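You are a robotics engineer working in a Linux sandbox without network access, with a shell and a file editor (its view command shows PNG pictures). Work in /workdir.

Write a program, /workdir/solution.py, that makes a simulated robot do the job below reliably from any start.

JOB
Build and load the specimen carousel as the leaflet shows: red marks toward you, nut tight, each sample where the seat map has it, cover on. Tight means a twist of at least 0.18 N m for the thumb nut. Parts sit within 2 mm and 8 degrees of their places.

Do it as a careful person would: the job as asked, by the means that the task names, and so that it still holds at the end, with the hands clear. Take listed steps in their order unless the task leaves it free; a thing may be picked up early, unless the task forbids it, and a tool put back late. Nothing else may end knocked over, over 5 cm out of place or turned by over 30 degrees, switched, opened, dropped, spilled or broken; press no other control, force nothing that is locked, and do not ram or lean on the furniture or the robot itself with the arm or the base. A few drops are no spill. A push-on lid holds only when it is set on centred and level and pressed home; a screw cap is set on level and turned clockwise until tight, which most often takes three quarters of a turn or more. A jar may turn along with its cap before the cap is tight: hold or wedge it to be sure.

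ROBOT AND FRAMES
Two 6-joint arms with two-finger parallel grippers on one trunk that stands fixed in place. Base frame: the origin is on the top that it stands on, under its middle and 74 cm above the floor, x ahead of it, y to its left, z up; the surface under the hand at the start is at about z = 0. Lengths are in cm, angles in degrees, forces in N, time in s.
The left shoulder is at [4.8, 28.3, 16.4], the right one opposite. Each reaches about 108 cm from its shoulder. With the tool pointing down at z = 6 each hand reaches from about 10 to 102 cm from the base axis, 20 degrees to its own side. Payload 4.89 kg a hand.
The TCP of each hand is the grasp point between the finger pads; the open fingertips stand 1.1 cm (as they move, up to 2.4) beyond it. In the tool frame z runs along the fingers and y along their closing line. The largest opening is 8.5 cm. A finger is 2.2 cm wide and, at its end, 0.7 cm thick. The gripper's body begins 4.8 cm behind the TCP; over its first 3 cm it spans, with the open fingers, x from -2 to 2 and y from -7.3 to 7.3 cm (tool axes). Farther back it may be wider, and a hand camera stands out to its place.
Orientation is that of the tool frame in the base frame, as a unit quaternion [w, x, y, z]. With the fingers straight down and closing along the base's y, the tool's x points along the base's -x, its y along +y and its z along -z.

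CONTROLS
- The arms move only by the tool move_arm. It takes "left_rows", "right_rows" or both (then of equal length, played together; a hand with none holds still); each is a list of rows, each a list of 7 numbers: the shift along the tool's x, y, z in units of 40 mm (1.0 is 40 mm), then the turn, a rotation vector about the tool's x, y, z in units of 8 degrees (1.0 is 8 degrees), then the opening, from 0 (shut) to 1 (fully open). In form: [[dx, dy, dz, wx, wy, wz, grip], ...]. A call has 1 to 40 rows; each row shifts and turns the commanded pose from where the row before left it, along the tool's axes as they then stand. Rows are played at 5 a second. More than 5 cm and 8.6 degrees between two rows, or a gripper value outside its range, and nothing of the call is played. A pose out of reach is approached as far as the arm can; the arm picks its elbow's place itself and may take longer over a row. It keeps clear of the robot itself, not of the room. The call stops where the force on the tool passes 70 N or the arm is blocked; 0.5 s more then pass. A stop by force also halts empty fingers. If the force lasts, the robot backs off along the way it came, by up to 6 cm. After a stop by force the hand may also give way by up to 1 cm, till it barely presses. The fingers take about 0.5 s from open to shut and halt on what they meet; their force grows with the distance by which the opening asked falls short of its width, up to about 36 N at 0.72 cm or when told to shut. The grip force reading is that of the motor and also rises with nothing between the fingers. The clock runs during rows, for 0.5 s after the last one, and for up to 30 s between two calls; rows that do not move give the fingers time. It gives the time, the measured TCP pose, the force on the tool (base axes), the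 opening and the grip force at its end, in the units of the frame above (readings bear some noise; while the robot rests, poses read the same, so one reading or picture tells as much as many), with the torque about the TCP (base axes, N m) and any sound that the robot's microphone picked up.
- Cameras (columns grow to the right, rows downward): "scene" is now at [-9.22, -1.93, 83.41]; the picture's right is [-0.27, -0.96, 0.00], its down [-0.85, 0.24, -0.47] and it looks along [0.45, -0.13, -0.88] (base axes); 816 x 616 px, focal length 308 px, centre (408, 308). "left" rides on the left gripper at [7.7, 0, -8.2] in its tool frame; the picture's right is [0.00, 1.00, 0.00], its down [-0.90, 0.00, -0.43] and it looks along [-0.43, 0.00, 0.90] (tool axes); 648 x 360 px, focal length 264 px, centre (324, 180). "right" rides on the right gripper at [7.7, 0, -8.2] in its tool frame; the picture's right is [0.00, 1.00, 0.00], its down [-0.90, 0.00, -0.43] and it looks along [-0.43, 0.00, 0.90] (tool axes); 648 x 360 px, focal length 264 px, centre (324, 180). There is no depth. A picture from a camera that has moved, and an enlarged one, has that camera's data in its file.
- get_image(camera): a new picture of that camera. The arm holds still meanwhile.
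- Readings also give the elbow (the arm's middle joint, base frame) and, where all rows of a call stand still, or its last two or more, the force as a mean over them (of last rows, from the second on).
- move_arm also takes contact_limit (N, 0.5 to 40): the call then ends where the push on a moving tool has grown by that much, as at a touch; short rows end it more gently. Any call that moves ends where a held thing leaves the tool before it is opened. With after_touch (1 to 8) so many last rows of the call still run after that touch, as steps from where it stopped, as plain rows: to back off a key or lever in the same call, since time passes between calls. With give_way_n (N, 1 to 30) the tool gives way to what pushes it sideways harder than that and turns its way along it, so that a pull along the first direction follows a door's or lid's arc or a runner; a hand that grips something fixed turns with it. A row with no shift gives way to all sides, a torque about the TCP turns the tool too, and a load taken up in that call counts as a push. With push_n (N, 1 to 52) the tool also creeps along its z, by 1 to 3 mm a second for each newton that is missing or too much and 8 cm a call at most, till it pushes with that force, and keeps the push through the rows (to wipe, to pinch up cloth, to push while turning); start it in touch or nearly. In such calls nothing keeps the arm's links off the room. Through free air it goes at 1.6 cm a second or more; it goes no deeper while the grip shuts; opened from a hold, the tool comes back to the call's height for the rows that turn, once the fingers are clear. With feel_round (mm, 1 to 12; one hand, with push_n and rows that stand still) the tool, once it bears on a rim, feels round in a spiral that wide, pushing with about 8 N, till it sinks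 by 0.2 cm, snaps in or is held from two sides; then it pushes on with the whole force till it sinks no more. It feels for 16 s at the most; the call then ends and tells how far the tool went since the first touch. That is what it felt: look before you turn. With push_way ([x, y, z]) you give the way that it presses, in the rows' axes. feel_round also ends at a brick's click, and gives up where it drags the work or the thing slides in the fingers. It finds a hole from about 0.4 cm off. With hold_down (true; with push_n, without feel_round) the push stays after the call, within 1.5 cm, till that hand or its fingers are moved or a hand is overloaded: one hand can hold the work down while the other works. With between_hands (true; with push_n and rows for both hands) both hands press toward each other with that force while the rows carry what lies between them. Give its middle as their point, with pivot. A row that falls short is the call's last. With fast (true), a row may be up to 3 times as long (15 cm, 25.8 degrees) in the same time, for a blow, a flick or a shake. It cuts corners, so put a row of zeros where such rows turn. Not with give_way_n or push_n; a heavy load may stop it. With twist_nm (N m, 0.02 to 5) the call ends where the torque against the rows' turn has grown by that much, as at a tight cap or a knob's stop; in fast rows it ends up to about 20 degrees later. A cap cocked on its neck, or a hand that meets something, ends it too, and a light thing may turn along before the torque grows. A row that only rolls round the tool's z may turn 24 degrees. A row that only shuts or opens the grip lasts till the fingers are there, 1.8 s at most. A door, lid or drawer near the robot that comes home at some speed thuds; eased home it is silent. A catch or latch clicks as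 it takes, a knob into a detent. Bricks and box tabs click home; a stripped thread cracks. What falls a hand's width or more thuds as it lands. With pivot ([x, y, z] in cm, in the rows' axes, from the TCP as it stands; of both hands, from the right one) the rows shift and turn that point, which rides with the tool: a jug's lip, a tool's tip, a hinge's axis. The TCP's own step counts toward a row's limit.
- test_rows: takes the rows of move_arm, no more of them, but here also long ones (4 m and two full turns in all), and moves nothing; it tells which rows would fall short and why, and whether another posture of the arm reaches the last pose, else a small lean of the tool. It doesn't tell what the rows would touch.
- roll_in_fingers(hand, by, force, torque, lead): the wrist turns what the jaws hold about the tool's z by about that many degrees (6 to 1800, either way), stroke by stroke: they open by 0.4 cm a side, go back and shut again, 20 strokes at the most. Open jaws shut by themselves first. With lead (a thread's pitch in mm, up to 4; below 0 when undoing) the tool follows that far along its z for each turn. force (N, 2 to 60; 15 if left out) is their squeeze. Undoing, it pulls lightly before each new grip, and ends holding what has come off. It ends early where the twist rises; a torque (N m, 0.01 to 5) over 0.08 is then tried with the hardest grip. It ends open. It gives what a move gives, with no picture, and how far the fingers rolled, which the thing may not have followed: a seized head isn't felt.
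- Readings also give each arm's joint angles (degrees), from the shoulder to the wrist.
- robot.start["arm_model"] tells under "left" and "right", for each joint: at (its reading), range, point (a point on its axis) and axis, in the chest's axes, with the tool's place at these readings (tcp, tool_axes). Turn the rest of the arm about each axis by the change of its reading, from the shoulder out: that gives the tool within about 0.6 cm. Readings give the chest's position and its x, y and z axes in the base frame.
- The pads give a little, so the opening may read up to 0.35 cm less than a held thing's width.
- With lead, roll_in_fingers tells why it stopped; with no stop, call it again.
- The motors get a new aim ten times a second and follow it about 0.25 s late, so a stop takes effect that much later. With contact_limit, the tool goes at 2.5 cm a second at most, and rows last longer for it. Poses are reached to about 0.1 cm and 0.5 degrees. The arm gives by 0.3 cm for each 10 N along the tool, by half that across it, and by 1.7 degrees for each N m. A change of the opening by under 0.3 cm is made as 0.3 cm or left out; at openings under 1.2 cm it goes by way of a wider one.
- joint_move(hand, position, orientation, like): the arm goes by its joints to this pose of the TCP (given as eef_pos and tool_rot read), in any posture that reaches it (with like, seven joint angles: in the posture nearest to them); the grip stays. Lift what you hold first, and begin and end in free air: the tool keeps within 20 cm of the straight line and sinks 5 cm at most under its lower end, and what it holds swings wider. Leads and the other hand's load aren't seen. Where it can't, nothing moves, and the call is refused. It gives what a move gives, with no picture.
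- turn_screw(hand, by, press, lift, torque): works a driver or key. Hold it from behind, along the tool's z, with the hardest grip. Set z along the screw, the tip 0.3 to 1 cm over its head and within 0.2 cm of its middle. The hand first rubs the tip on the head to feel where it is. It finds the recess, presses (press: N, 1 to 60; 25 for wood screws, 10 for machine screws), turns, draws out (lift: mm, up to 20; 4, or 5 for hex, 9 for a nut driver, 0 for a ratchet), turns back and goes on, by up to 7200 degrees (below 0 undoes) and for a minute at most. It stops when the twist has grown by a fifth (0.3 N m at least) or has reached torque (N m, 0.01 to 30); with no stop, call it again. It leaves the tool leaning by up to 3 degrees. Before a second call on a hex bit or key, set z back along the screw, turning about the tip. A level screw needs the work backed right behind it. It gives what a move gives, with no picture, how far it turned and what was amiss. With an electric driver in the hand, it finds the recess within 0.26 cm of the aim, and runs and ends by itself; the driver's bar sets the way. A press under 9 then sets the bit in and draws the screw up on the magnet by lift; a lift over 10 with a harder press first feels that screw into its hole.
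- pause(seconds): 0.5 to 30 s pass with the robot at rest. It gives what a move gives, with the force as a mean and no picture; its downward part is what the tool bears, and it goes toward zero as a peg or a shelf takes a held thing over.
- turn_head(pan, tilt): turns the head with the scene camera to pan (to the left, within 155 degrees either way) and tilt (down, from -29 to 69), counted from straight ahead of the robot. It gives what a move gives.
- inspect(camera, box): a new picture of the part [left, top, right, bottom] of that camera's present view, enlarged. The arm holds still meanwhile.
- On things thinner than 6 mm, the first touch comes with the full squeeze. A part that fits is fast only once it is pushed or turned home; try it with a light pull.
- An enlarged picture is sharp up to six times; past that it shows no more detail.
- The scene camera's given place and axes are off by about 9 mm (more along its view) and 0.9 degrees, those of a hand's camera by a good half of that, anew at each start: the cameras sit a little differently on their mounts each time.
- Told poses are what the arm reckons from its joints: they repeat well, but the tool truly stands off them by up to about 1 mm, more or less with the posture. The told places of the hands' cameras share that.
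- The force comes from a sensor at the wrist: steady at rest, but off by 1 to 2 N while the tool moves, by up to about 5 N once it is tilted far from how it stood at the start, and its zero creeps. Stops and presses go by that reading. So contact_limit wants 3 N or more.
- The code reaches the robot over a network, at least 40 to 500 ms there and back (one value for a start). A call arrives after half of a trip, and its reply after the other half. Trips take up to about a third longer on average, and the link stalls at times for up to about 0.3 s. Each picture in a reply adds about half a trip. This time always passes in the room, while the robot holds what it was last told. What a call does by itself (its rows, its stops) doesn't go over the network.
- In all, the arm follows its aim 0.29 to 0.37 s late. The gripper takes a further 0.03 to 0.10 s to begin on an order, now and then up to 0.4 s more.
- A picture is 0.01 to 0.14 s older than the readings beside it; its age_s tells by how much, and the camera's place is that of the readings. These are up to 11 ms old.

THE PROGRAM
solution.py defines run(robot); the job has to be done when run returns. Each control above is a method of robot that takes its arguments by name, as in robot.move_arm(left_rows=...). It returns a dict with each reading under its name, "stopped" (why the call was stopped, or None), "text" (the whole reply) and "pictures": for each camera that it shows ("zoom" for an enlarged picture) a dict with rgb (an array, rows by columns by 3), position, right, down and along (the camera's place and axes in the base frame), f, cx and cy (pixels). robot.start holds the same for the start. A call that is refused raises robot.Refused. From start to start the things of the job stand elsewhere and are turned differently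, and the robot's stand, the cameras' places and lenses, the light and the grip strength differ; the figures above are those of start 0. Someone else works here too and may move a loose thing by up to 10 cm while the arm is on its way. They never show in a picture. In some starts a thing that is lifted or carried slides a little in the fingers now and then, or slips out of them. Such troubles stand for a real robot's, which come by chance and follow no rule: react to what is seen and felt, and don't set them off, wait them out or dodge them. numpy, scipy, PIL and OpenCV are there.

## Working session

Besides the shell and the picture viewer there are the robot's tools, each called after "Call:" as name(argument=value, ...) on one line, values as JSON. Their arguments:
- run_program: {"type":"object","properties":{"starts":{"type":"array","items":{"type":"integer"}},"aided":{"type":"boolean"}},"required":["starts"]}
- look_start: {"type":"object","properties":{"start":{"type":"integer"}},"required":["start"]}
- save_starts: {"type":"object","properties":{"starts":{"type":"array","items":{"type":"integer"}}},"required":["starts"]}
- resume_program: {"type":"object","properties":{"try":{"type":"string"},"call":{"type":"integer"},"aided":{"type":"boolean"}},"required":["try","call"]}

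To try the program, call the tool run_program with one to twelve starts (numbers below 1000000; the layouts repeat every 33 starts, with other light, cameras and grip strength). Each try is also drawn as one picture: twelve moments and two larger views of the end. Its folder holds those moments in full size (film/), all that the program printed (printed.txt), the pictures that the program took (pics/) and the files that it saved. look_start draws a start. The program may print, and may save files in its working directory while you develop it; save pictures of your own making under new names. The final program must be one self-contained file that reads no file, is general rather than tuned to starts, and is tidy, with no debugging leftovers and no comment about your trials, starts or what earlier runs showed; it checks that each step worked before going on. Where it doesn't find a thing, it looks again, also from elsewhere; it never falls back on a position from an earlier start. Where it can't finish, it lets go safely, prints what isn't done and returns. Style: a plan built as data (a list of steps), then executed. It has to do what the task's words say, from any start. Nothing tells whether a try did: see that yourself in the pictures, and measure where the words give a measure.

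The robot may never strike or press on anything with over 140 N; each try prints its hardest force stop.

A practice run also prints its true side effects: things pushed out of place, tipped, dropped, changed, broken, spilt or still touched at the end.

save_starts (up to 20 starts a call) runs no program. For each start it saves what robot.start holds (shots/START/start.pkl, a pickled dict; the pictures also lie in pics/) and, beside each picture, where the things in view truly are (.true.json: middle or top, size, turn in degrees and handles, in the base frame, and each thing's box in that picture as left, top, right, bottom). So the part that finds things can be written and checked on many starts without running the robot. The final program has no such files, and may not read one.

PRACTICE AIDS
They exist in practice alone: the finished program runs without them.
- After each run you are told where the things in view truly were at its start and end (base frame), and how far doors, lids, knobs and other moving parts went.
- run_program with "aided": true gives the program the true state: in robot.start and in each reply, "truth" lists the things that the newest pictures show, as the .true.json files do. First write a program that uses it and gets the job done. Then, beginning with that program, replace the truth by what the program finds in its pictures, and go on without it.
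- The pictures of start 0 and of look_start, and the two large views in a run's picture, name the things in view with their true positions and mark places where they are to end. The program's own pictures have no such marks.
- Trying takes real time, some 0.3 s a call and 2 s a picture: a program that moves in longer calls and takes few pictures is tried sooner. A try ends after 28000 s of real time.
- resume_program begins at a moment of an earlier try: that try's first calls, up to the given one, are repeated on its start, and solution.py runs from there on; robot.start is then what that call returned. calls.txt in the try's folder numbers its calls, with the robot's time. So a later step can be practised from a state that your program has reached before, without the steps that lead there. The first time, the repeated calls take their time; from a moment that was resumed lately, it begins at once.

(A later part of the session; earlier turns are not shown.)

```bash
cd /workdir && ls && wc -l src/*.py
```

```text
dev
pics
runs
shots
solution.py
src
start0
    14 src/00_head.py
   193 src/10_geom.py
   229 src/20_shapes.py
   240 src/30_view.py
   163 src/40_arm.py
   111 src/45_route.py
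   111 src/50_hand.py
   113 src/55_cell.py
   124 src/65_plan_view.py
   197 src/70_find.py
    61 src/75_survey.py
   290 src/80_moves.py
   295 src/85_skills.py
    91 src/90_plan.py
  2232 total
```

```bash
cd /workdir && cat src/85*.py
```

```text
# ---------------------------------------------------------------- looking closely

def close_view(cell, hand, kind, pose, border):
    """An enlarged view of the thing, with the other things and the hand's load in the way."""
    things = [(other, at) for other, at in cell.where.items() if other is not kind and other not in BOARDS]
    things += [(hand.held, hand.pose @ hand.hold)] if hand.held not in (None, kind) else []
    view = cell.look_at(hand, kind.outside(pose), border)
    return view.behind([body for other, at in things for body in other.shape.blockers(at)])


def refine(view, kind, pose, reach, lean):
    """The pose fitted in height too; lean is how far it may have tipped."""
    spin = 10 if kind.period else lean
    pose = fit(view, kind.shape, pose, reach, (1, 1, 0.001), (0.01, 0.01, spin))
    return fit(view, kind.shape, pose, 0.12, (1, 1, 0.3), (lean, lean, spin))


def borne_out(view, kind, pose):
    return agreement(view, kind.shape, pose) > (FAIR_FIT if kind in SMALL else CLEAR_FIT)


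def any_spin(kind, pose):
    """A sample may have turned about its axis: its pose at the turns that look different."""
    spins = np.linspace(-0.4, 0.5, 10) * kind.period if kind.is_sample and kind.period else [0]
    return [pose @ upright((0, 0, 0), spin) for spin in spins]


def measure(cell, hand, kind, guess, lean=0.01):
    """The thing's pose near the guess, or None where the picture doesn't bear one out."""
    view = close_view(cell, hand, kind, guess, 0.6)
    starts = guess, search(view, kind.shape, any_spin(kind, guess), 0.6, 0.05)
    pose = max((refine(view, kind, start, reach, lean) for start, reach in zip(starts, (0.25, 0.1))),
               key=lambda pose: evidence(view, kind.shape, pose))
    return pose if borne_out(view, kind, pose) else None


def best_fit(view, kind, starts):
    return max((fit(view, kind.shape, start, 0.15, (1, 1, 1), (10, 10, 10)) for start in starts),
               key=lambda pose: evidence(view, kind.shape, pose))


def measure_hold(cell, hand):
    """Finds how the load sits in the fingers: it may have slid down or swung about their closing line."""
    kind, guess = hand.held, hand.pose @ hand.hold
    view = close_view(cell, hand, kind, guess, 0.8)
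    tips = place(hand.pose, UP * finger_length(hand.width))
    starts = [guess] + [
        search(view, kind.shape, [lifted(swung(guess, tips, turn(hand.pose[:3, 1], swing)), -slid)
                                  for swing in swings for slid in (0, 0.3, 0.6)], 0.5, 0.05)
        for swings in ((-3, 0, 3), (-28, -21, -14, -7), (7, 14, 21, 28))]
    pose = best_fit(view, kind, starts)
    pose = best_fit(view, kind, any_spin(kind, pose))
    if not borne_out(view, kind, pose):
        raise Trouble(f"the {kind.name} doesn't show in the fingers")
    hand.hold = inverse(hand.pose) @ pose


def spun_like(pose, like, period):
    """Of the poses that look the same, the one that is turned most like the other."""
    between = like[:3, :3].T @ pose[:3, :3]
    spin = math.degrees(math.atan2(between[1, 0] - between[0, 1], between[0, 0] + between[1, 1]))
    return pose @ upright((0, 0, 0), (wrap(spin, period) if period else 0) - spin)


def examine(cell, hand, kind):
    """Brings what is known of a loose part up to date; it may have been moved, or taken for another."""
    before = cell.where[kind]
    middle, view = kind.middle(before), close_view(cell, hand, kind, before, 1.2)
    cell.lose(kind)
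    if kind in SMALL:
        finding = Finding(cell, view, middle, 0.7)
        take_note(cell, [finding] * (finding.clarity > FAIR_FIT))
        return
    pose = settle(view, kind, before, 0.3)
    if cell.setbacks or agreement(view, kind.shape, pose) < CLEAR_FIT + 0.05:
        note_large(cell, view, kind, middle, 1.2)
    else:
        cell.where[kind] = indexed(view, pose) if kind is TURRET else pose


def is_near(kind, pose, other, shift, swing):
    angle = np.linalg.norm(turn_vector(pose[:3, :3].T @ other[:3, :3]))
    return np.linalg.norm(kind.middle(pose) - kind.middle(other)) < shift and angle < swing


# ---------------------------------------------------------------- handling the parts

NUT_PITCH, NUT_TORQUE, HOLDING_FORCE = 1.25, 0.25, 35


@contextmanager
def rack_held_down(cell, hand, tool):
    helper = cell.other(hand)
    helper.opening = SURVEY_OPENING
    pose = next((pose for pose in islice(bearings_on_rack(cell, hand, tool), 5) if cell.drive(helper, backed(pose, 4))), None)
    if pose is None:
        raise Trouble("the other hand can't get at the rack")
    helper.move(pose)
    helper.press(HOLDING_FORCE, hold_down=True)
    try:
        yield
    finally:
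        helper.move(backed(helper.pose, 5), 1.0)


def grasp(cell, hand, kind, grip, pose):
    """Goes down on the part from just above, shuts the fingers on it and lifts it clear."""
    tool = pose @ grip.tool
    shallow = lowest_of(tool, finger_balls(grip.width)) < floor_at(cell, kind.middle(pose), kind)[0] + 0.15
    hand.move(lifted(tool, -0.2 if shallow else -0.05 * min(cell.setbacks, 3)), 0.5, contact_limit=8)
    if np.linalg.norm(hand.pose[:3, 3] - tool[:3, 3]) > 0.35:
        raise Trouble(f"the fingers met something on their way to the {kind.name}")
    hand.set_opening(0)
    if abs(hand.width - grip.width) > grip.play:
        raise Trouble(f"the fingers shut to {hand.width:.1f} cm on the {kind.name}")
    hand.held, hand.hold = kind, inverse(hand.pose) @ pose
    del cell.where[kind]
    on_carousel = gap(tool[:3, 3], cell.where[STAND][:3, 3]) < 2
    if not hand.move(lifted(hand.pose, FITS[kind].above if on_carousel else 1.8), 0.5, contact_limit=30):
        let_go(cell, hand, hand.force[2])
        raise Trouble(f"the {kind.name} didn't come up with the hand")
    cell.handled.add(kind)


def pick(cell, move):
    """Takes the part and lifts it; False if it turns out to lie otherwise than the move was planned for."""
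    hand, kind, grip = move.hand, move.kind, move.grip
    planned = cell.where[kind]
    hand.opening = grip.width + grip.spare
    ahead = [planned @ grip.tool, move.place.pose @ grip.tool]
    hidden = clearances(cell.solids([kind]), ahead[:1], SIGHT_LINE)[0] < -0.3 or cell.setbacks % 3 == 2
    if hidden:
        cell.face(kind.outside(planned), 17 + kind.radius, [hand])
    else:
        cell.travel(hand, backed(ahead[0], HOVER), ahead)
    examine(cell, hand, kind)
    if kind not in cell.where:
        raise Trouble(f"the {kind.name} isn't where it was")
    seen = spun_like(cell.where[kind], planned, kind.period if move.place.onto or kind not in SMALL else 0)
    if not is_near(kind, seen, planned, 0.5, 7 if tilt_of(planned) < 20 else 14):
        return False
    tool = seen @ grip.tool
    if hidden:
        cell.travel(hand, backed(tool, HOVER), ahead)
    hand.move(backed(tool, HOVER - 1))
    with rack_held_down(cell, hand, tool) if may_sit_tight(cell, kind) else nullcontext():
        grasp(cell, hand, kind, grip, seen)
    return True


def lower(hand, tool, force):
    """Goes down toward the pose till the tool bears that force, and tells how far above the pose it is then."""
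    hand.move(lifted(tool, -0.35), 0.3, contact_limit=force)
    return hand.pose[2, 3] - tool[2, 3]


def let_go(cell, hand, unloaded):
    """Eases off till the tool bears about what it did when unloaded, then opens the fingers and draws them away."""
    ease = 0.03 * (hand.force[2] - unloaded - 2)
    if ease > 0.1:
        hand.move(lifted(hand.pose, ease))
    cell.where[hand.held], hand.held = hand.pose @ hand.hold, None
    hand.set_opening(hand.width + SPARE_TO_LET_GO)
    hand.move(backed(hand.pose, 3), 1.5)


def as_seen(cell, hand, spot):
    """The place as this camera sees it from here, going by the part that takes the load up."""
    known = cell.where[spot.onto]
    seen = measure(cell, hand, spot.onto, known)
    if seen is None:
        if spot.onto is RACK:
            cell.lose(RACK)
        raise Trouble(f"the {spot.onto.name} doesn't show where it should")
    pose = seen @ inverse(known) @ spot.pose
    return Place(pose, spot.floor + pose[2, 3] - spot.pose[2, 3], spot.onto)


def engage(cell, hand, spot):
    """Lowers the load till it has gone in; gives its place as seen, and the force from before it touched."""
    kind, fit = hand.held, FITS[hand.held]
    for _ in range(3):
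        unloaded = hand.force[2]
        measure_hold(cell, hand)
        seen, grip = as_seen(cell, hand, spot), Grip(inverse(hand.hold), hand.width)
        tool, drop = seen.pose @ grip.tool, drop_of(seen, grip)
        room = clearances(cell.solids(), [lifted(spot.pose @ grip.tool, drop + 0.2)], grip.fingers(0.3))[0]
        if drop > HIGHEST_DROP + 0.1 or room < 0 or lean_of(tool) > (STEEPEST_LEAN + 8 if spot.onto is RACK else fit.lean):
            raise Trouble(f"the {kind.name} sits badly in the fingers")
        if fit.aside or not is_near(kind, hand.pose @ hand.hold, lifted(seen.pose, fit.above), 1, 4):
            hand.move(lifted(tool, fit.above))
        for height in (0.6, 0.25):
            hand.move(lifted(tool, fit.entry + height))
        height = lower(hand, lifted(tool, drop), 10) + drop
        for options in ({}, {"feel_round": 3}) if kind is not NUT and spot.onto is not RACK else ():
            if height > max(fit.engaged * bool(options), drop + 0.15):
                hand.press(15, **options)
                height = hand.pose[2, 3] - tool[2, 3]
        if height <= max(fit.engaged, drop + 0.15):
            return seen.pose, unloaded
        hand.move(lifted(hand.pose, fit.above - height + 0.3), 1.0)
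        hand.move(lookout(kind, spot, tool))
    raise Trouble(f"the {kind.name} doesn't go in")


def screw_down(cell, hand):
    cell.where[NUT], hand.held = hand.pose @ hand.hold, None
    for _ in range(5):
        hand.read(hand.robot.roll_in_fingers(hand=hand.side, by=720, force=20, torque=NUT_TORQUE, lead=NUT_PITCH))
        hand.opening = hand.width
        if hand.width < FITS[NUT].width:
            raise Trouble("the thumb nut isn't between the fingers")
        if "torque asked" in (hand.stopped or ""):
            hand.move(backed(hand.pose, 3), 1.5)
            return
    raise Trouble("the thumb nut doesn't come tight")


def sits_at(cell, hand, kind, seat, seen, play=0.2):
    """Whether the picture shows the part at its seat, which this camera sees at seen. Notes where the part is."""
    pose = measure(cell, hand, kind, seen, 3)
    if pose is None:
        return False
    miss, sight = kind.middle(pose) - kind.middle(seen), unit(kind.middle(seen) - hand.view_from(hand.pose).eye)
    if kind in SMALL:
        miss -= 0.7 * (miss @ sight) * sight
    pose = seat @ inverse(seen) @ pose
    sits = np.linalg.norm(miss) < play and tilt_of(pose) < 5 and is_near(kind, spun_like(pose, seat, kind.period), seat, 1, 7.5)
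    cell.where[kind] = spun_like(seat, pose, 0) if sits else pose
    return sits


def sits_on_second_look(cell, hand, kind, spot):
    hand = cell.face(kind.outside(spot.pose), 16 + kind.radius, taken=[hand.view_from(hand.pose).eye])
    return sits_at(cell, hand, kind, spot.pose, as_seen(cell, hand, spot).pose)


def put(cell, hand, spot):
    kind, tool = hand.held, spot.pose @ inverse(hand.hold)
    cell.travel(hand, lookout(kind, spot, tool), [tool])
    if spot.onto is None:
        unloaded = hand.force[2]
        lower(hand, tool, 4)
        let_go(cell, hand, unloaded)
        return
    seen, unloaded = engage(cell, hand, spot)
    if kind is NUT:
        screw_down(cell, hand)
    else:
        let_go(cell, hand, unloaded)
    if not (sits_at(cell, hand, kind, spot.pose, seen) or sits_on_second_look(cell, hand, kind, spot)):
        raise Trouble(f"the {kind.name} doesn't sit right")
    if spot.onto is not RACK:
        cell.mounted.append(kind)


def set_down(cell, hand):
    """Sets aside a load that is still in the hand: upright if that can be done, else as it hangs."""
    kind, places_for = hand.held, asides(cell, hand.held, hand.pose[:3, 3])
    for lay in (None, 0) if cell.setbacks < 4 else (0,):
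        grip = Grip(inverse(hand.hold), hand.width, lay=lay)
        _, spot = best_place(cell, hand, kind, grip, places_for(grip), hand.joints)
        if spot:
            put(cell, hand, spot)
            return
    raise Trouble(f"no place to set the {kind.name} down")


def recover(cell):
    """After a setback: notes a lost load, opens empty fingers, and lifts a hand that is down among the things."""
    for hand in cell.hands:
        if hand.held and hand.width < 0.7:
            cell.last_seen[hand.held], hand.held = hand.pose[:3, 3], None
        if hand.held is None and hand.opening == 0:
            hand.set_opening(max(SURVEY_OPENING, hand.width + SPARE_TO_LET_GO))
        if cell.space(hand).room([hand.pose]) < 1:
            hand.move(lifted(hand.pose, 4), 1.0, contact_limit=30)


def work_on(cell, kind, done, next_move):
    """Moves the part, and whatever stands in its way, till done() holds."""
    for _ in range(14):
        loaded = [hand for hand in cell.hands if hand.held]
        if loaded:
            set_down(cell, loaded[0])
        elif cell.missing():
            explore(cell, cell.last_seen[cell.missing()[0]], (9, 9))
        elif done():
            return
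        elif (move := next_move(cell, kind)) is None:
            examine(cell, cell.face(kind.outside(cell.where[kind]), 20 + kind.radius), kind)
            raise Trouble(f"no way to grip the {kind.name}")
        elif pick(cell, move):
            put(cell, move.hand, move.place)
    raise Trouble(f"the {kind.name} can't be brought to its place")
```

```bash
cd /workdir && cat src/90*.py src/80*.py
```

```text
# ---------------------------------------------------------------- the plan

MOST_SETBACKS = 12


def loosen_samples(cell):
    """Moves the samples that stand in the rack to other holes, while there is room for both hands."""
    for kind in SAMPLES:
        work_on(cell, kind, lambda: not may_sit_tight(cell, kind), move_aside)


def clear_stand(cell):
    """Sets aside the parts that the turret would cover."""
    for kind in PARTS[PARTS.index(TURRET) + 1:]:
        work_on(cell, kind, lambda: not would_be_covered(cell, kind), move_aside)


def mount(cell, kind):
    work_on(cell, kind, lambda: kind in cell.mounted, move_toward_seat)


def check_seats(cell):
    """Looks at every sample once more, and seats anew any that has been disturbed."""
    for kind in SAMPLES:
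        mount(cell, kind)
    hand = cell.face(TURRET.outside(cell.where[TURRET]), 19)
    spots = {kind: Place(cell.where[kind], 0.0, TURRET) for kind in SAMPLES}
    error = as_seen(cell, hand, Place(cell.where[TURRET], 0.0, TURRET)).pose - cell.where[TURRET]
    doubtful = [kind for kind, spot in spots.items()
                if not sits_at(cell, hand, kind, spot.pose, shifted(spot.pose, error[:3, 3]), 0.3)]
    cell.mounted = [kind for kind in cell.mounted if kind not in doubtful]
    for kind in doubtful:
        if not sits_on_second_look(cell, hand, kind, spots[kind]):
            raise Trouble(f"the {kind.name} isn't in its seat")
        cell.mounted.append(kind)


def withdraw(cell):
    for hand in cell.hands:
        if hand.pose[2, 3] < 26:
            cell.reach(hand, lifted(hand.pose, 26 - hand.pose[2, 3])) or hand.move(backed(hand.pose, 5), contact_limit=15)


PLAN = [
    ("find the stand", survey),
    ("find the parts", find_parts),
    ("loosen the samples in the rack", loosen_samples),
    ("clear the stand", clear_stand),
    ("put the shuttle on the dowels", mount, SHUTTLE),
    ("put the sleeve on the post", mount, SLEEVE),
    ("put the turret on the post", mount, TURRET),
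    ("screw the thumb nut tight", mount, NUT),
    *((f"put the {kind.name} in seat {seat}", mount, kind) for seat, kind in enumerate(SAMPLES, 1)),
    ("check the seats", check_seats),
    ("put the cover on", mount, COVER),
    ("take the hands clear", withdraw),
]


def carry_out(cell, action, *arguments):
    """Does one step, and takes it up again after each setback; tells whether it came to its end."""
    for cell.setbacks in range(MOST_SETBACKS):
        try:
            if cell.setbacks:
                recover(cell)
            action(cell, *arguments)
            return True
        except cell.troubles as trouble:
            print(f"Setback: {trouble}")
    return False


def give_up(cell):
    """Sets down whatever is held and takes the hands clear, as far as that can be done."""
    with suppress(*cell.troubles):
        recover(cell)
        for hand in cell.hands:
            if hand.held:
                set_down(cell, hand)
    with suppress(*cell.troubles):
        withdraw(cell)


def run(robot):
    cell = Cell(robot)
    for index, (name, *step) in enumerate(PLAN):
        if not carry_out(cell, *step):
            give_up(cell)
            print("Not done: " + "; ".join(name for name, *_ in PLAN[index:]))
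            return
        print(f"Done: {name}")
# ---------------------------------------------------------------- choosing a move

SPARES_TO_PICK, SPARE_TO_LET_GO = (1.1, 0.6), 0.6
HOVER, STEEPEST_LEAN, HIGHEST_DROP = 5.0, 44.0, 0.42
PITCHES = (0, -12, 12, -24, 24, -33, 33, -41, 41)
SIGHT_LINE = np.array([[7.7 * share, 0, 1.5 - (9.7 + HOVER) * share, 0.7] for share in np.linspace(0.15, 0.9, 9)])
RACK_HOLES = [(x, 4.5 * y, RACK_TOP - PIN_TOP) for x in (-2.3, 2.3) for y in range(-2, 3)]


@dataclass(eq=False)
class Grip:
    tool: np.ndarray     # the tool's pose in the part's frame
    width: float
    pitch: float = 0.0   # how far the tool leans from the part's axis
    cost: float = 0.0
    lay: float = None    # the tool's lean for laying the part on the table, where it can't be stood upright
    play: float = 0.35   # how far the width may turn out otherwise
    spare: float = 0.0   # how much wider the fingers open on their way to it

    def fingers(self, spare):
        return np.vstack([finger_balls(self.width), finger_balls(self.width + spare)])


@dataclass(eq=False)
class Place:
    pose: np.ndarray
    floor: float         # the level that the fingertips can't pass
    onto: Kind = None    # what takes the part up; None for the table
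    cost: float = 0.0


@dataclass(eq=False)
class Move:
    hand: Hand
    kind: Kind
    grip: Grip
    place: Place


def backed(tool, by):
    return tool @ pose_of([0, 0, -by])


def lean_of(tool):
    return 180 - tilt_of(tool)


def pinch(level, yaw, pitch, width, deeper=0.0, aside=0.0, cost=0.0, lay=None):
    """The grip whose fingertips reach so much deeper than the level on the part's axis."""
    rotation = tool_down(yaw, pitch)
    point = UP * level + rotation @ [aside, 0, deeper - finger_length(width)]
    return Grip(pose_of(point, rotation), width, pitch, cost + abs(aside) / 2, lay)


def standing_grips(kind, yaws):
    fit = FITS[kind]
    if kind.is_sample:
        return [pinch(fit.level, yaw, 0, fit.width, deeper, 0, cost) for yaw in yaws[0] + np.arange(0, 360, 6)
                for deeper, cost in ((0.35, 0.0), (0.13, 0.5))] + [
            pinch(fit.level, yaw, pitch, fit.width, 0.2, aside, 0.6 + abs(pitch) / 20)
            for yaw in yaws for pitch in PITCHES for aside in (-0.5, 0, 0.5)]
    widths = {0: 5.4, 90: 4.6, 180: 5.4, 270: 4.6} if kind is SHUTTLE else dict.fromkeys(yaws, fit.width)
    return [pinch(fit.lowest + 0.22 + (1.1 - abs(pitch) / 90) * math.sin(math.radians(abs(pitch))), yaw, pitch, width,
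                  0, -pitch / 90, abs(pitch) / 15) for yaw, width in widths.items() for pitch in PITCHES]


def tipping_grips(kind, tilt, yaws):
    """Grips on a thing that lies on its side or top, with which the hand can tip it over to its next rest."""
    fit, rest = FITS[kind], (110 if tilt > 140 else 43) if kind.is_sample else (100 if tilt > 140 else 15)
    return [pinch(fit.level, yaw, sign * (tilt - lean), fit.width, 0.2, aside, abs(lean - 33) / 30, sign * (tilt - lean - rest))
            for yaw in yaws for sign in (-1, 1) for lean in (24, 33, 41) for aside in (-0.7, -0.25, 0, 0.25, 0.7)]


def rough_grips(kind, pose, yaws):
    """Upright grips at any turn on a thing that lies aslant. They serve only to carry it to a freer spot."""
    width = max(FITS[kind].width, 2.2)
    point = [*kind.middle(pose)[:2], kind.outside(pose)[:, 2].min() + 0.25 + finger_length(width)]
    return [Grip(inverse(pose) @ pose_of(point, tool_down(yaw)) @ pose_of([aside, 0, 0]), width, 90, 5 + abs(aside), 0, width - 1)
            for yaw in yaws for aside in (-0.6, 0, 0.6)]


def grips(kind, pose):
    """The grips that may serve for the part as it lies."""
    tilt, yaws = tilt_of(pose), heading(pose[2, :2]) + np.arange(0, 360, 15)
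    rough = rough_grips(kind, pose, yaws) if kind in SMALL and tilt > 20 else []
    return rough + (tipping_grips(kind, tilt, yaws) if tilt > 65 else standing_grips(kind, yaws))


def joint_travel(first, last):
    return float(np.abs(first - last) @ [1, 1, 1, 0.3, 0.3, 0.5])


def arm_costs(space, *stages):
    """How awkward it is for the arm to pass through the stages, each a list of poses; infinite where it can't."""
    room = np.min([space.rooms(poses) for poses in stages], 0)
    costs = np.where(room > 0.4, np.maximum(0, 2.5 - room) / 2, np.inf)
    for index in np.flatnonzero(np.isfinite(costs)):
        slack = slack_of(joints_for(space.side, stages[0][index]))
        costs[index] += np.maximum(0, 1 - slack / [10, 10, 8, 15, 15, 25]).sum()
    return costs


def picks(cell, kind, without=(), beside=()):
    """The ways to take the part, as triples of a cost, a hand and a grip, the best first."""
    pose = cell.where[kind]
    solids = cell.solids([kind, *without]) + list(beside)
    options = [grip for grip in grips(kind, pose) if lean_of(pose @ grip.tool) < STEEPEST_LEAN]
    found = []
    for width in {grip.width for grip in options}:
        group = [grip for grip in options if grip.width == width]
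        tools = np.array([pose @ grip.tool for grip in group])
        wide, narrow = (np.min([clearances(solids, backed(tools, by), group[0].fingers(spare))
                                for by in (0, 1.5, 3, HOVER)], 0) for spare in SPARES_TO_PICK)
        tight = (wide < 0.3) & (narrow > wide + 0.1) & [grip.play < 0.5 for grip in group]
        for grip, spare in zip(group, np.take(SPARES_TO_PICK, tight)):
            grip.spare = spare
        room = np.where(tight, np.minimum(narrow, 0.3), wide)
        group, tools, room = list(compress(group, room > 0.12)), tools[room > 0.12], room[room > 0.12]
        if not group:
            continue
        low_view = np.maximum(0, 0.75 - tools[:, 2, :3] @ unit([7.7, 0, -10.5 - HOVER]))
        costs = [grip.cost for grip in group] + 1.5 * np.maximum(0, 0.9 - room) + 5 * low_view
        costs += [4 * max(0.0, 0.2 - lowest_of(tool, finger_balls(width))) for tool in tools]
        costs += np.clip(2 * (0.2 - clearances(solids, tools, SIGHT_LINE)), 0, 1.5)
        for hand in cell.hands:
            space = Space(hand.side, GRIPPER_BODY, solids, cell.other(hand).balls()[:4])
            totals = costs + arm_costs(space, tools, backed(tools, HOVER))
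            if may_sit_tight(cell, kind) and (hand.side == "left") != (pose[1, 3] > cell.where[RACK][1, 3]):
                totals += 2
            found += [(total + joint_travel(hand.joints, joints_for(hand.side, tool)) / 600, hand, grip)
                      for total, tool, grip in zip(totals, tools, group) if np.isfinite(total)]
    return sorted(((cost + cell.doubt(), hand, grip) for cost, hand, grip in found), key=lambda entry: entry[0])


def drop_of(place, grip):
    """How far above its place the part still is when the fingertips reach the floor."""
    return max(0.0, place.floor - lowest_of(place.pose @ grip.tool, finger_balls(grip.width)))


def best_place(cell, hand, kind, grip, places, start, without=()):
    """The cost of the best of the places for this grip, and that place."""
    places = [place for place in places if lean_of(place.pose @ grip.tool) < STEEPEST_LEAN]
    drops = np.array([drop_of(place, grip) for place in places])
    if not places or drops.min() > HIGHEST_DROP:
        return np.inf, None
    solids = cell.solids([kind, *without])
    tools = np.array([lifted(place.pose @ grip.tool, drop + 0.12) for place, drop in zip(places, drops)])
    room = clearances(solids, tools, grip.fingers(SPARE_TO_LET_GO))
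    costs = [place.cost for place in places] + 4 * np.maximum(0, 0.45 - room) + 3 * np.maximum(0, drops - 0.2)
    order = []
    for index in np.flatnonzero((room > 0.1) & (drops <= HIGHEST_DROP)):
        joints = joints_for(hand.side, tools[index])
        if joints is not None:
            order.append((costs[index] + joint_travel(start, joints) / 600, index))
    space = Space(hand.side, GRIPPER_BODY, solids, cell.other(hand).balls()[:4])
    best = np.inf, None
    for cost, index in sorted(order):
        if cost > best[0] - 0.1:
            break
        tool = tools[index]
        turns = [tool @ upright((0, 0, 0), roll) for roll in (-60, 60) if kind is NUT and places[index].onto]
        cost += arm_costs(space, [tool], [lookout(kind, places[index], tool)], *zip(turns))[0]
        best = min(best, (cost, places[index]), key=lambda entry: entry[0])
    return best


def lookout(kind, place, tool):
    """Where the hand looks at its load and at the place before it sets the load down."""
    fit = FITS[kind]
    return lifted(tool, fit.above) @ pose_of([-fit.aside, 0, 0]) if place.onto else lifted(tool, 2)


def best_move(cell, kind, places_for, without=()):
    """The cheapest way to bring the part to one of the places that its grip allows, or None."""
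    least, move, tried = np.inf, None, 0
    for cost, hand, grip in picks(cell, kind, without):
        tried += move is not None
        if cost > least - 0.25 or tried > 60:
            break
        start = joints_for(hand.side, cell.where[kind] @ grip.tool)
        more, place = best_place(cell, hand, kind, grip, places_for(grip), start, without)
        if cost + more < least:
            least, move = cost + more, Move(hand, kind, grip, place)
    return move


def seats(cell, kind):
    """For a grip, the part's places on the carousel."""
    onto = FITS[kind].onto
    seat = cell.where[onto] @ inverse(onto.seat) @ kind.seat
    places = [Place(pose, seat[2, 3] + PIN_TOP * kind.is_sample, onto) for pose in spun(seat, kind.period)]
    return lambda grip: [] if abs(grip.pitch) > FITS[kind].lean else places


def free_spots(cell, kind, around):
    """Costs and points of clear places on the table, away from the stand."""
    stand = cell.where[STAND]
    points = grid(place(stand, [3, 2.5, 0]), (18, 36), 2, 1.0).reshape(-1, 3)
    tall = [solid for solid in cell.solids([kind]) if solid.top > 0] + [Solid.standing(stand, 0, 9, radius=9)]
    room = np.minimum(solid_gaps(tall, np.c_[points, np.full(len(points), kind.radius)]),
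                      cdist(points[:, :2], SHOULDER[:2] * [[1, 1], [1, -1]]).min(1) - 18 - kind.radius)
    costs = np.where(room > 1.2, 0.25 * np.maximum(0, 8 - room) + cdist(points, [around])[:, 0] / 60, np.inf)
    found = []
    while len(found) < 6 and np.isfinite(costs.min()):
        point = points[costs.argmin()]
        found.append((costs.min(), point))
        costs[np.linalg.norm(points - point, axis=1) < 7] = np.inf
    return found


def rack_places(cell, kind):
    """The free holes in the rack that the turret won't overhang."""
    others = [solid for other in cell.loose() for solid in other.solids(cell.where[other])] + [TABLE]
    places = []
    for hole in RACK_HOLES if RACK in cell.where else ():
        pose = cell.where[RACK] @ pose_of(hole)
        distance = gap(pose[:3, 3], cell.where[STAND][:3, 3])
        if distance > 12 and solid_gaps(others, np.array([[*kind.middle(pose) + 0.5 * UP, 2]]))[0] > 0:
            places += [Place(turned, pose[2, 3] + PIN_TOP, RACK, distance / 40) for turned in spun(pose, 30)]
    return places


def asides(cell, kind, around):
    """For a grip, the places where the part can wait. An upright sample waits in the rack."""
    spots, holes = free_spots(cell, kind, around), rack_places(cell, kind)

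    def places_for(grip):
        if grip.lay is None and kind.is_sample:
            return holes
        rotations = [turn(UP, yaw) if grip.lay is None else tool_down(yaw, grip.lay) @ grip.tool[:3, :3].T
                     for yaw in range(0, 360, 30)]
        return [Place(kind.laid(rotation, point, 0.0), 0.0, None, cost) for cost, point in spots for rotation in rotations]

    return places_for


def move_aside(cell, kind):
    """A move that sets the part aside, or first a loose part that hems it in; None if there is none."""
    middle = kind.middle(cell.where[kind])
    near = sorted((other for other in cell.loose() if other is not kind),
                  key=lambda other: gap(other.middle(cell.where[other]), middle) - other.radius)
    for count in range(6):
        move = best_move(cell, kind, asides(cell, kind, middle), near[:count])
        if move and count:
            other = near[count - 1]
            move = best_move(cell, other, asides(cell, other, 2 * other.middle(cell.where[other]) - middle))
        if move:
            return move
    return None


def move_toward_seat(cell, kind):
    return best_move(cell, kind, seats(cell, kind)) or move_aside(cell, kind)


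def may_sit_tight(cell, kind):
    """Whether the part is a sample that was found with its pin in the rack."""
    pose = cell.where[kind]
    return (kind.is_sample and kind not in cell.handled and tilt_of(pose) < 5 and RACK in cell.where
            and RACK.solids(cell.where[RACK])[0].distance(pose[None, :3, 3])[0] < -0.4)


def bearings_on_rack(cell, hand, tool):
    """Poses in which the other hand can hold the rack down against a pull on the tool, the surest first."""
    helper, rack = cell.other(hand), cell.where[RACK]
    pulled = place(inverse(rack) @ tool, UP * finger_length(hand.width))
    points = grid((0, 0), np.subtract(RACK_HALF, 1.2), 1.0, RACK_TOP + 0.3).reshape(-1, 3)
    leverage = np.min([(RACK_HALF + side * points[:, :2]) / (RACK_HALF + side * pulled[:2]) for side in (-1, 1)], (0, 2))
    turns = [pose_of(rotation=tool_down(yaw, pitch)) for yaw in range(0, 360, 30) for pitch in (-36, -24, 24, 36)]
    turns = [backed(turned, finger_length(helper.opening)) for turned in turns]
    turns = [lifted(turned, -lowest_of(turned, helper.bulk())) for turned in turns]
    space = Space(helper.side, helper.bulk(), cell.solids([RACK]), cell.space(hand).arm_balls([hand.pose, tool]))
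    for point in points[np.argsort(-leverage)]:
        if gap(point, pulled) > 5:
            poses = np.array([shifted(turned, place(rack, point)) for turned in turns])
            costs = arm_costs(space, poses, backed(poses, 4))
            if np.isfinite(costs.min()):
                yield poses[costs.argmin()]


def would_be_covered(cell, kind):
    """Whether the loaded turret would keep the hands from the part."""
    stand = cell.where[STAND]
    distance = gap(kind.middle(cell.where[kind]), stand[:3, 3]) - TURRET.radius - kind.radius
    if not 1 < distance < 12:
        return distance <= 1
    carousel = Solid.standing(stand, TURRET_LEVEL, NUT.seat[2, 3] + NUT_TOP, radius=TURRET.radius)
    before, after = (min((cost for cost, *_ in picks(cell, kind, cell.loose(), beside)), default=9.0)
                     for beside in ((), [carousel]))
    return after > before + 0.8
```

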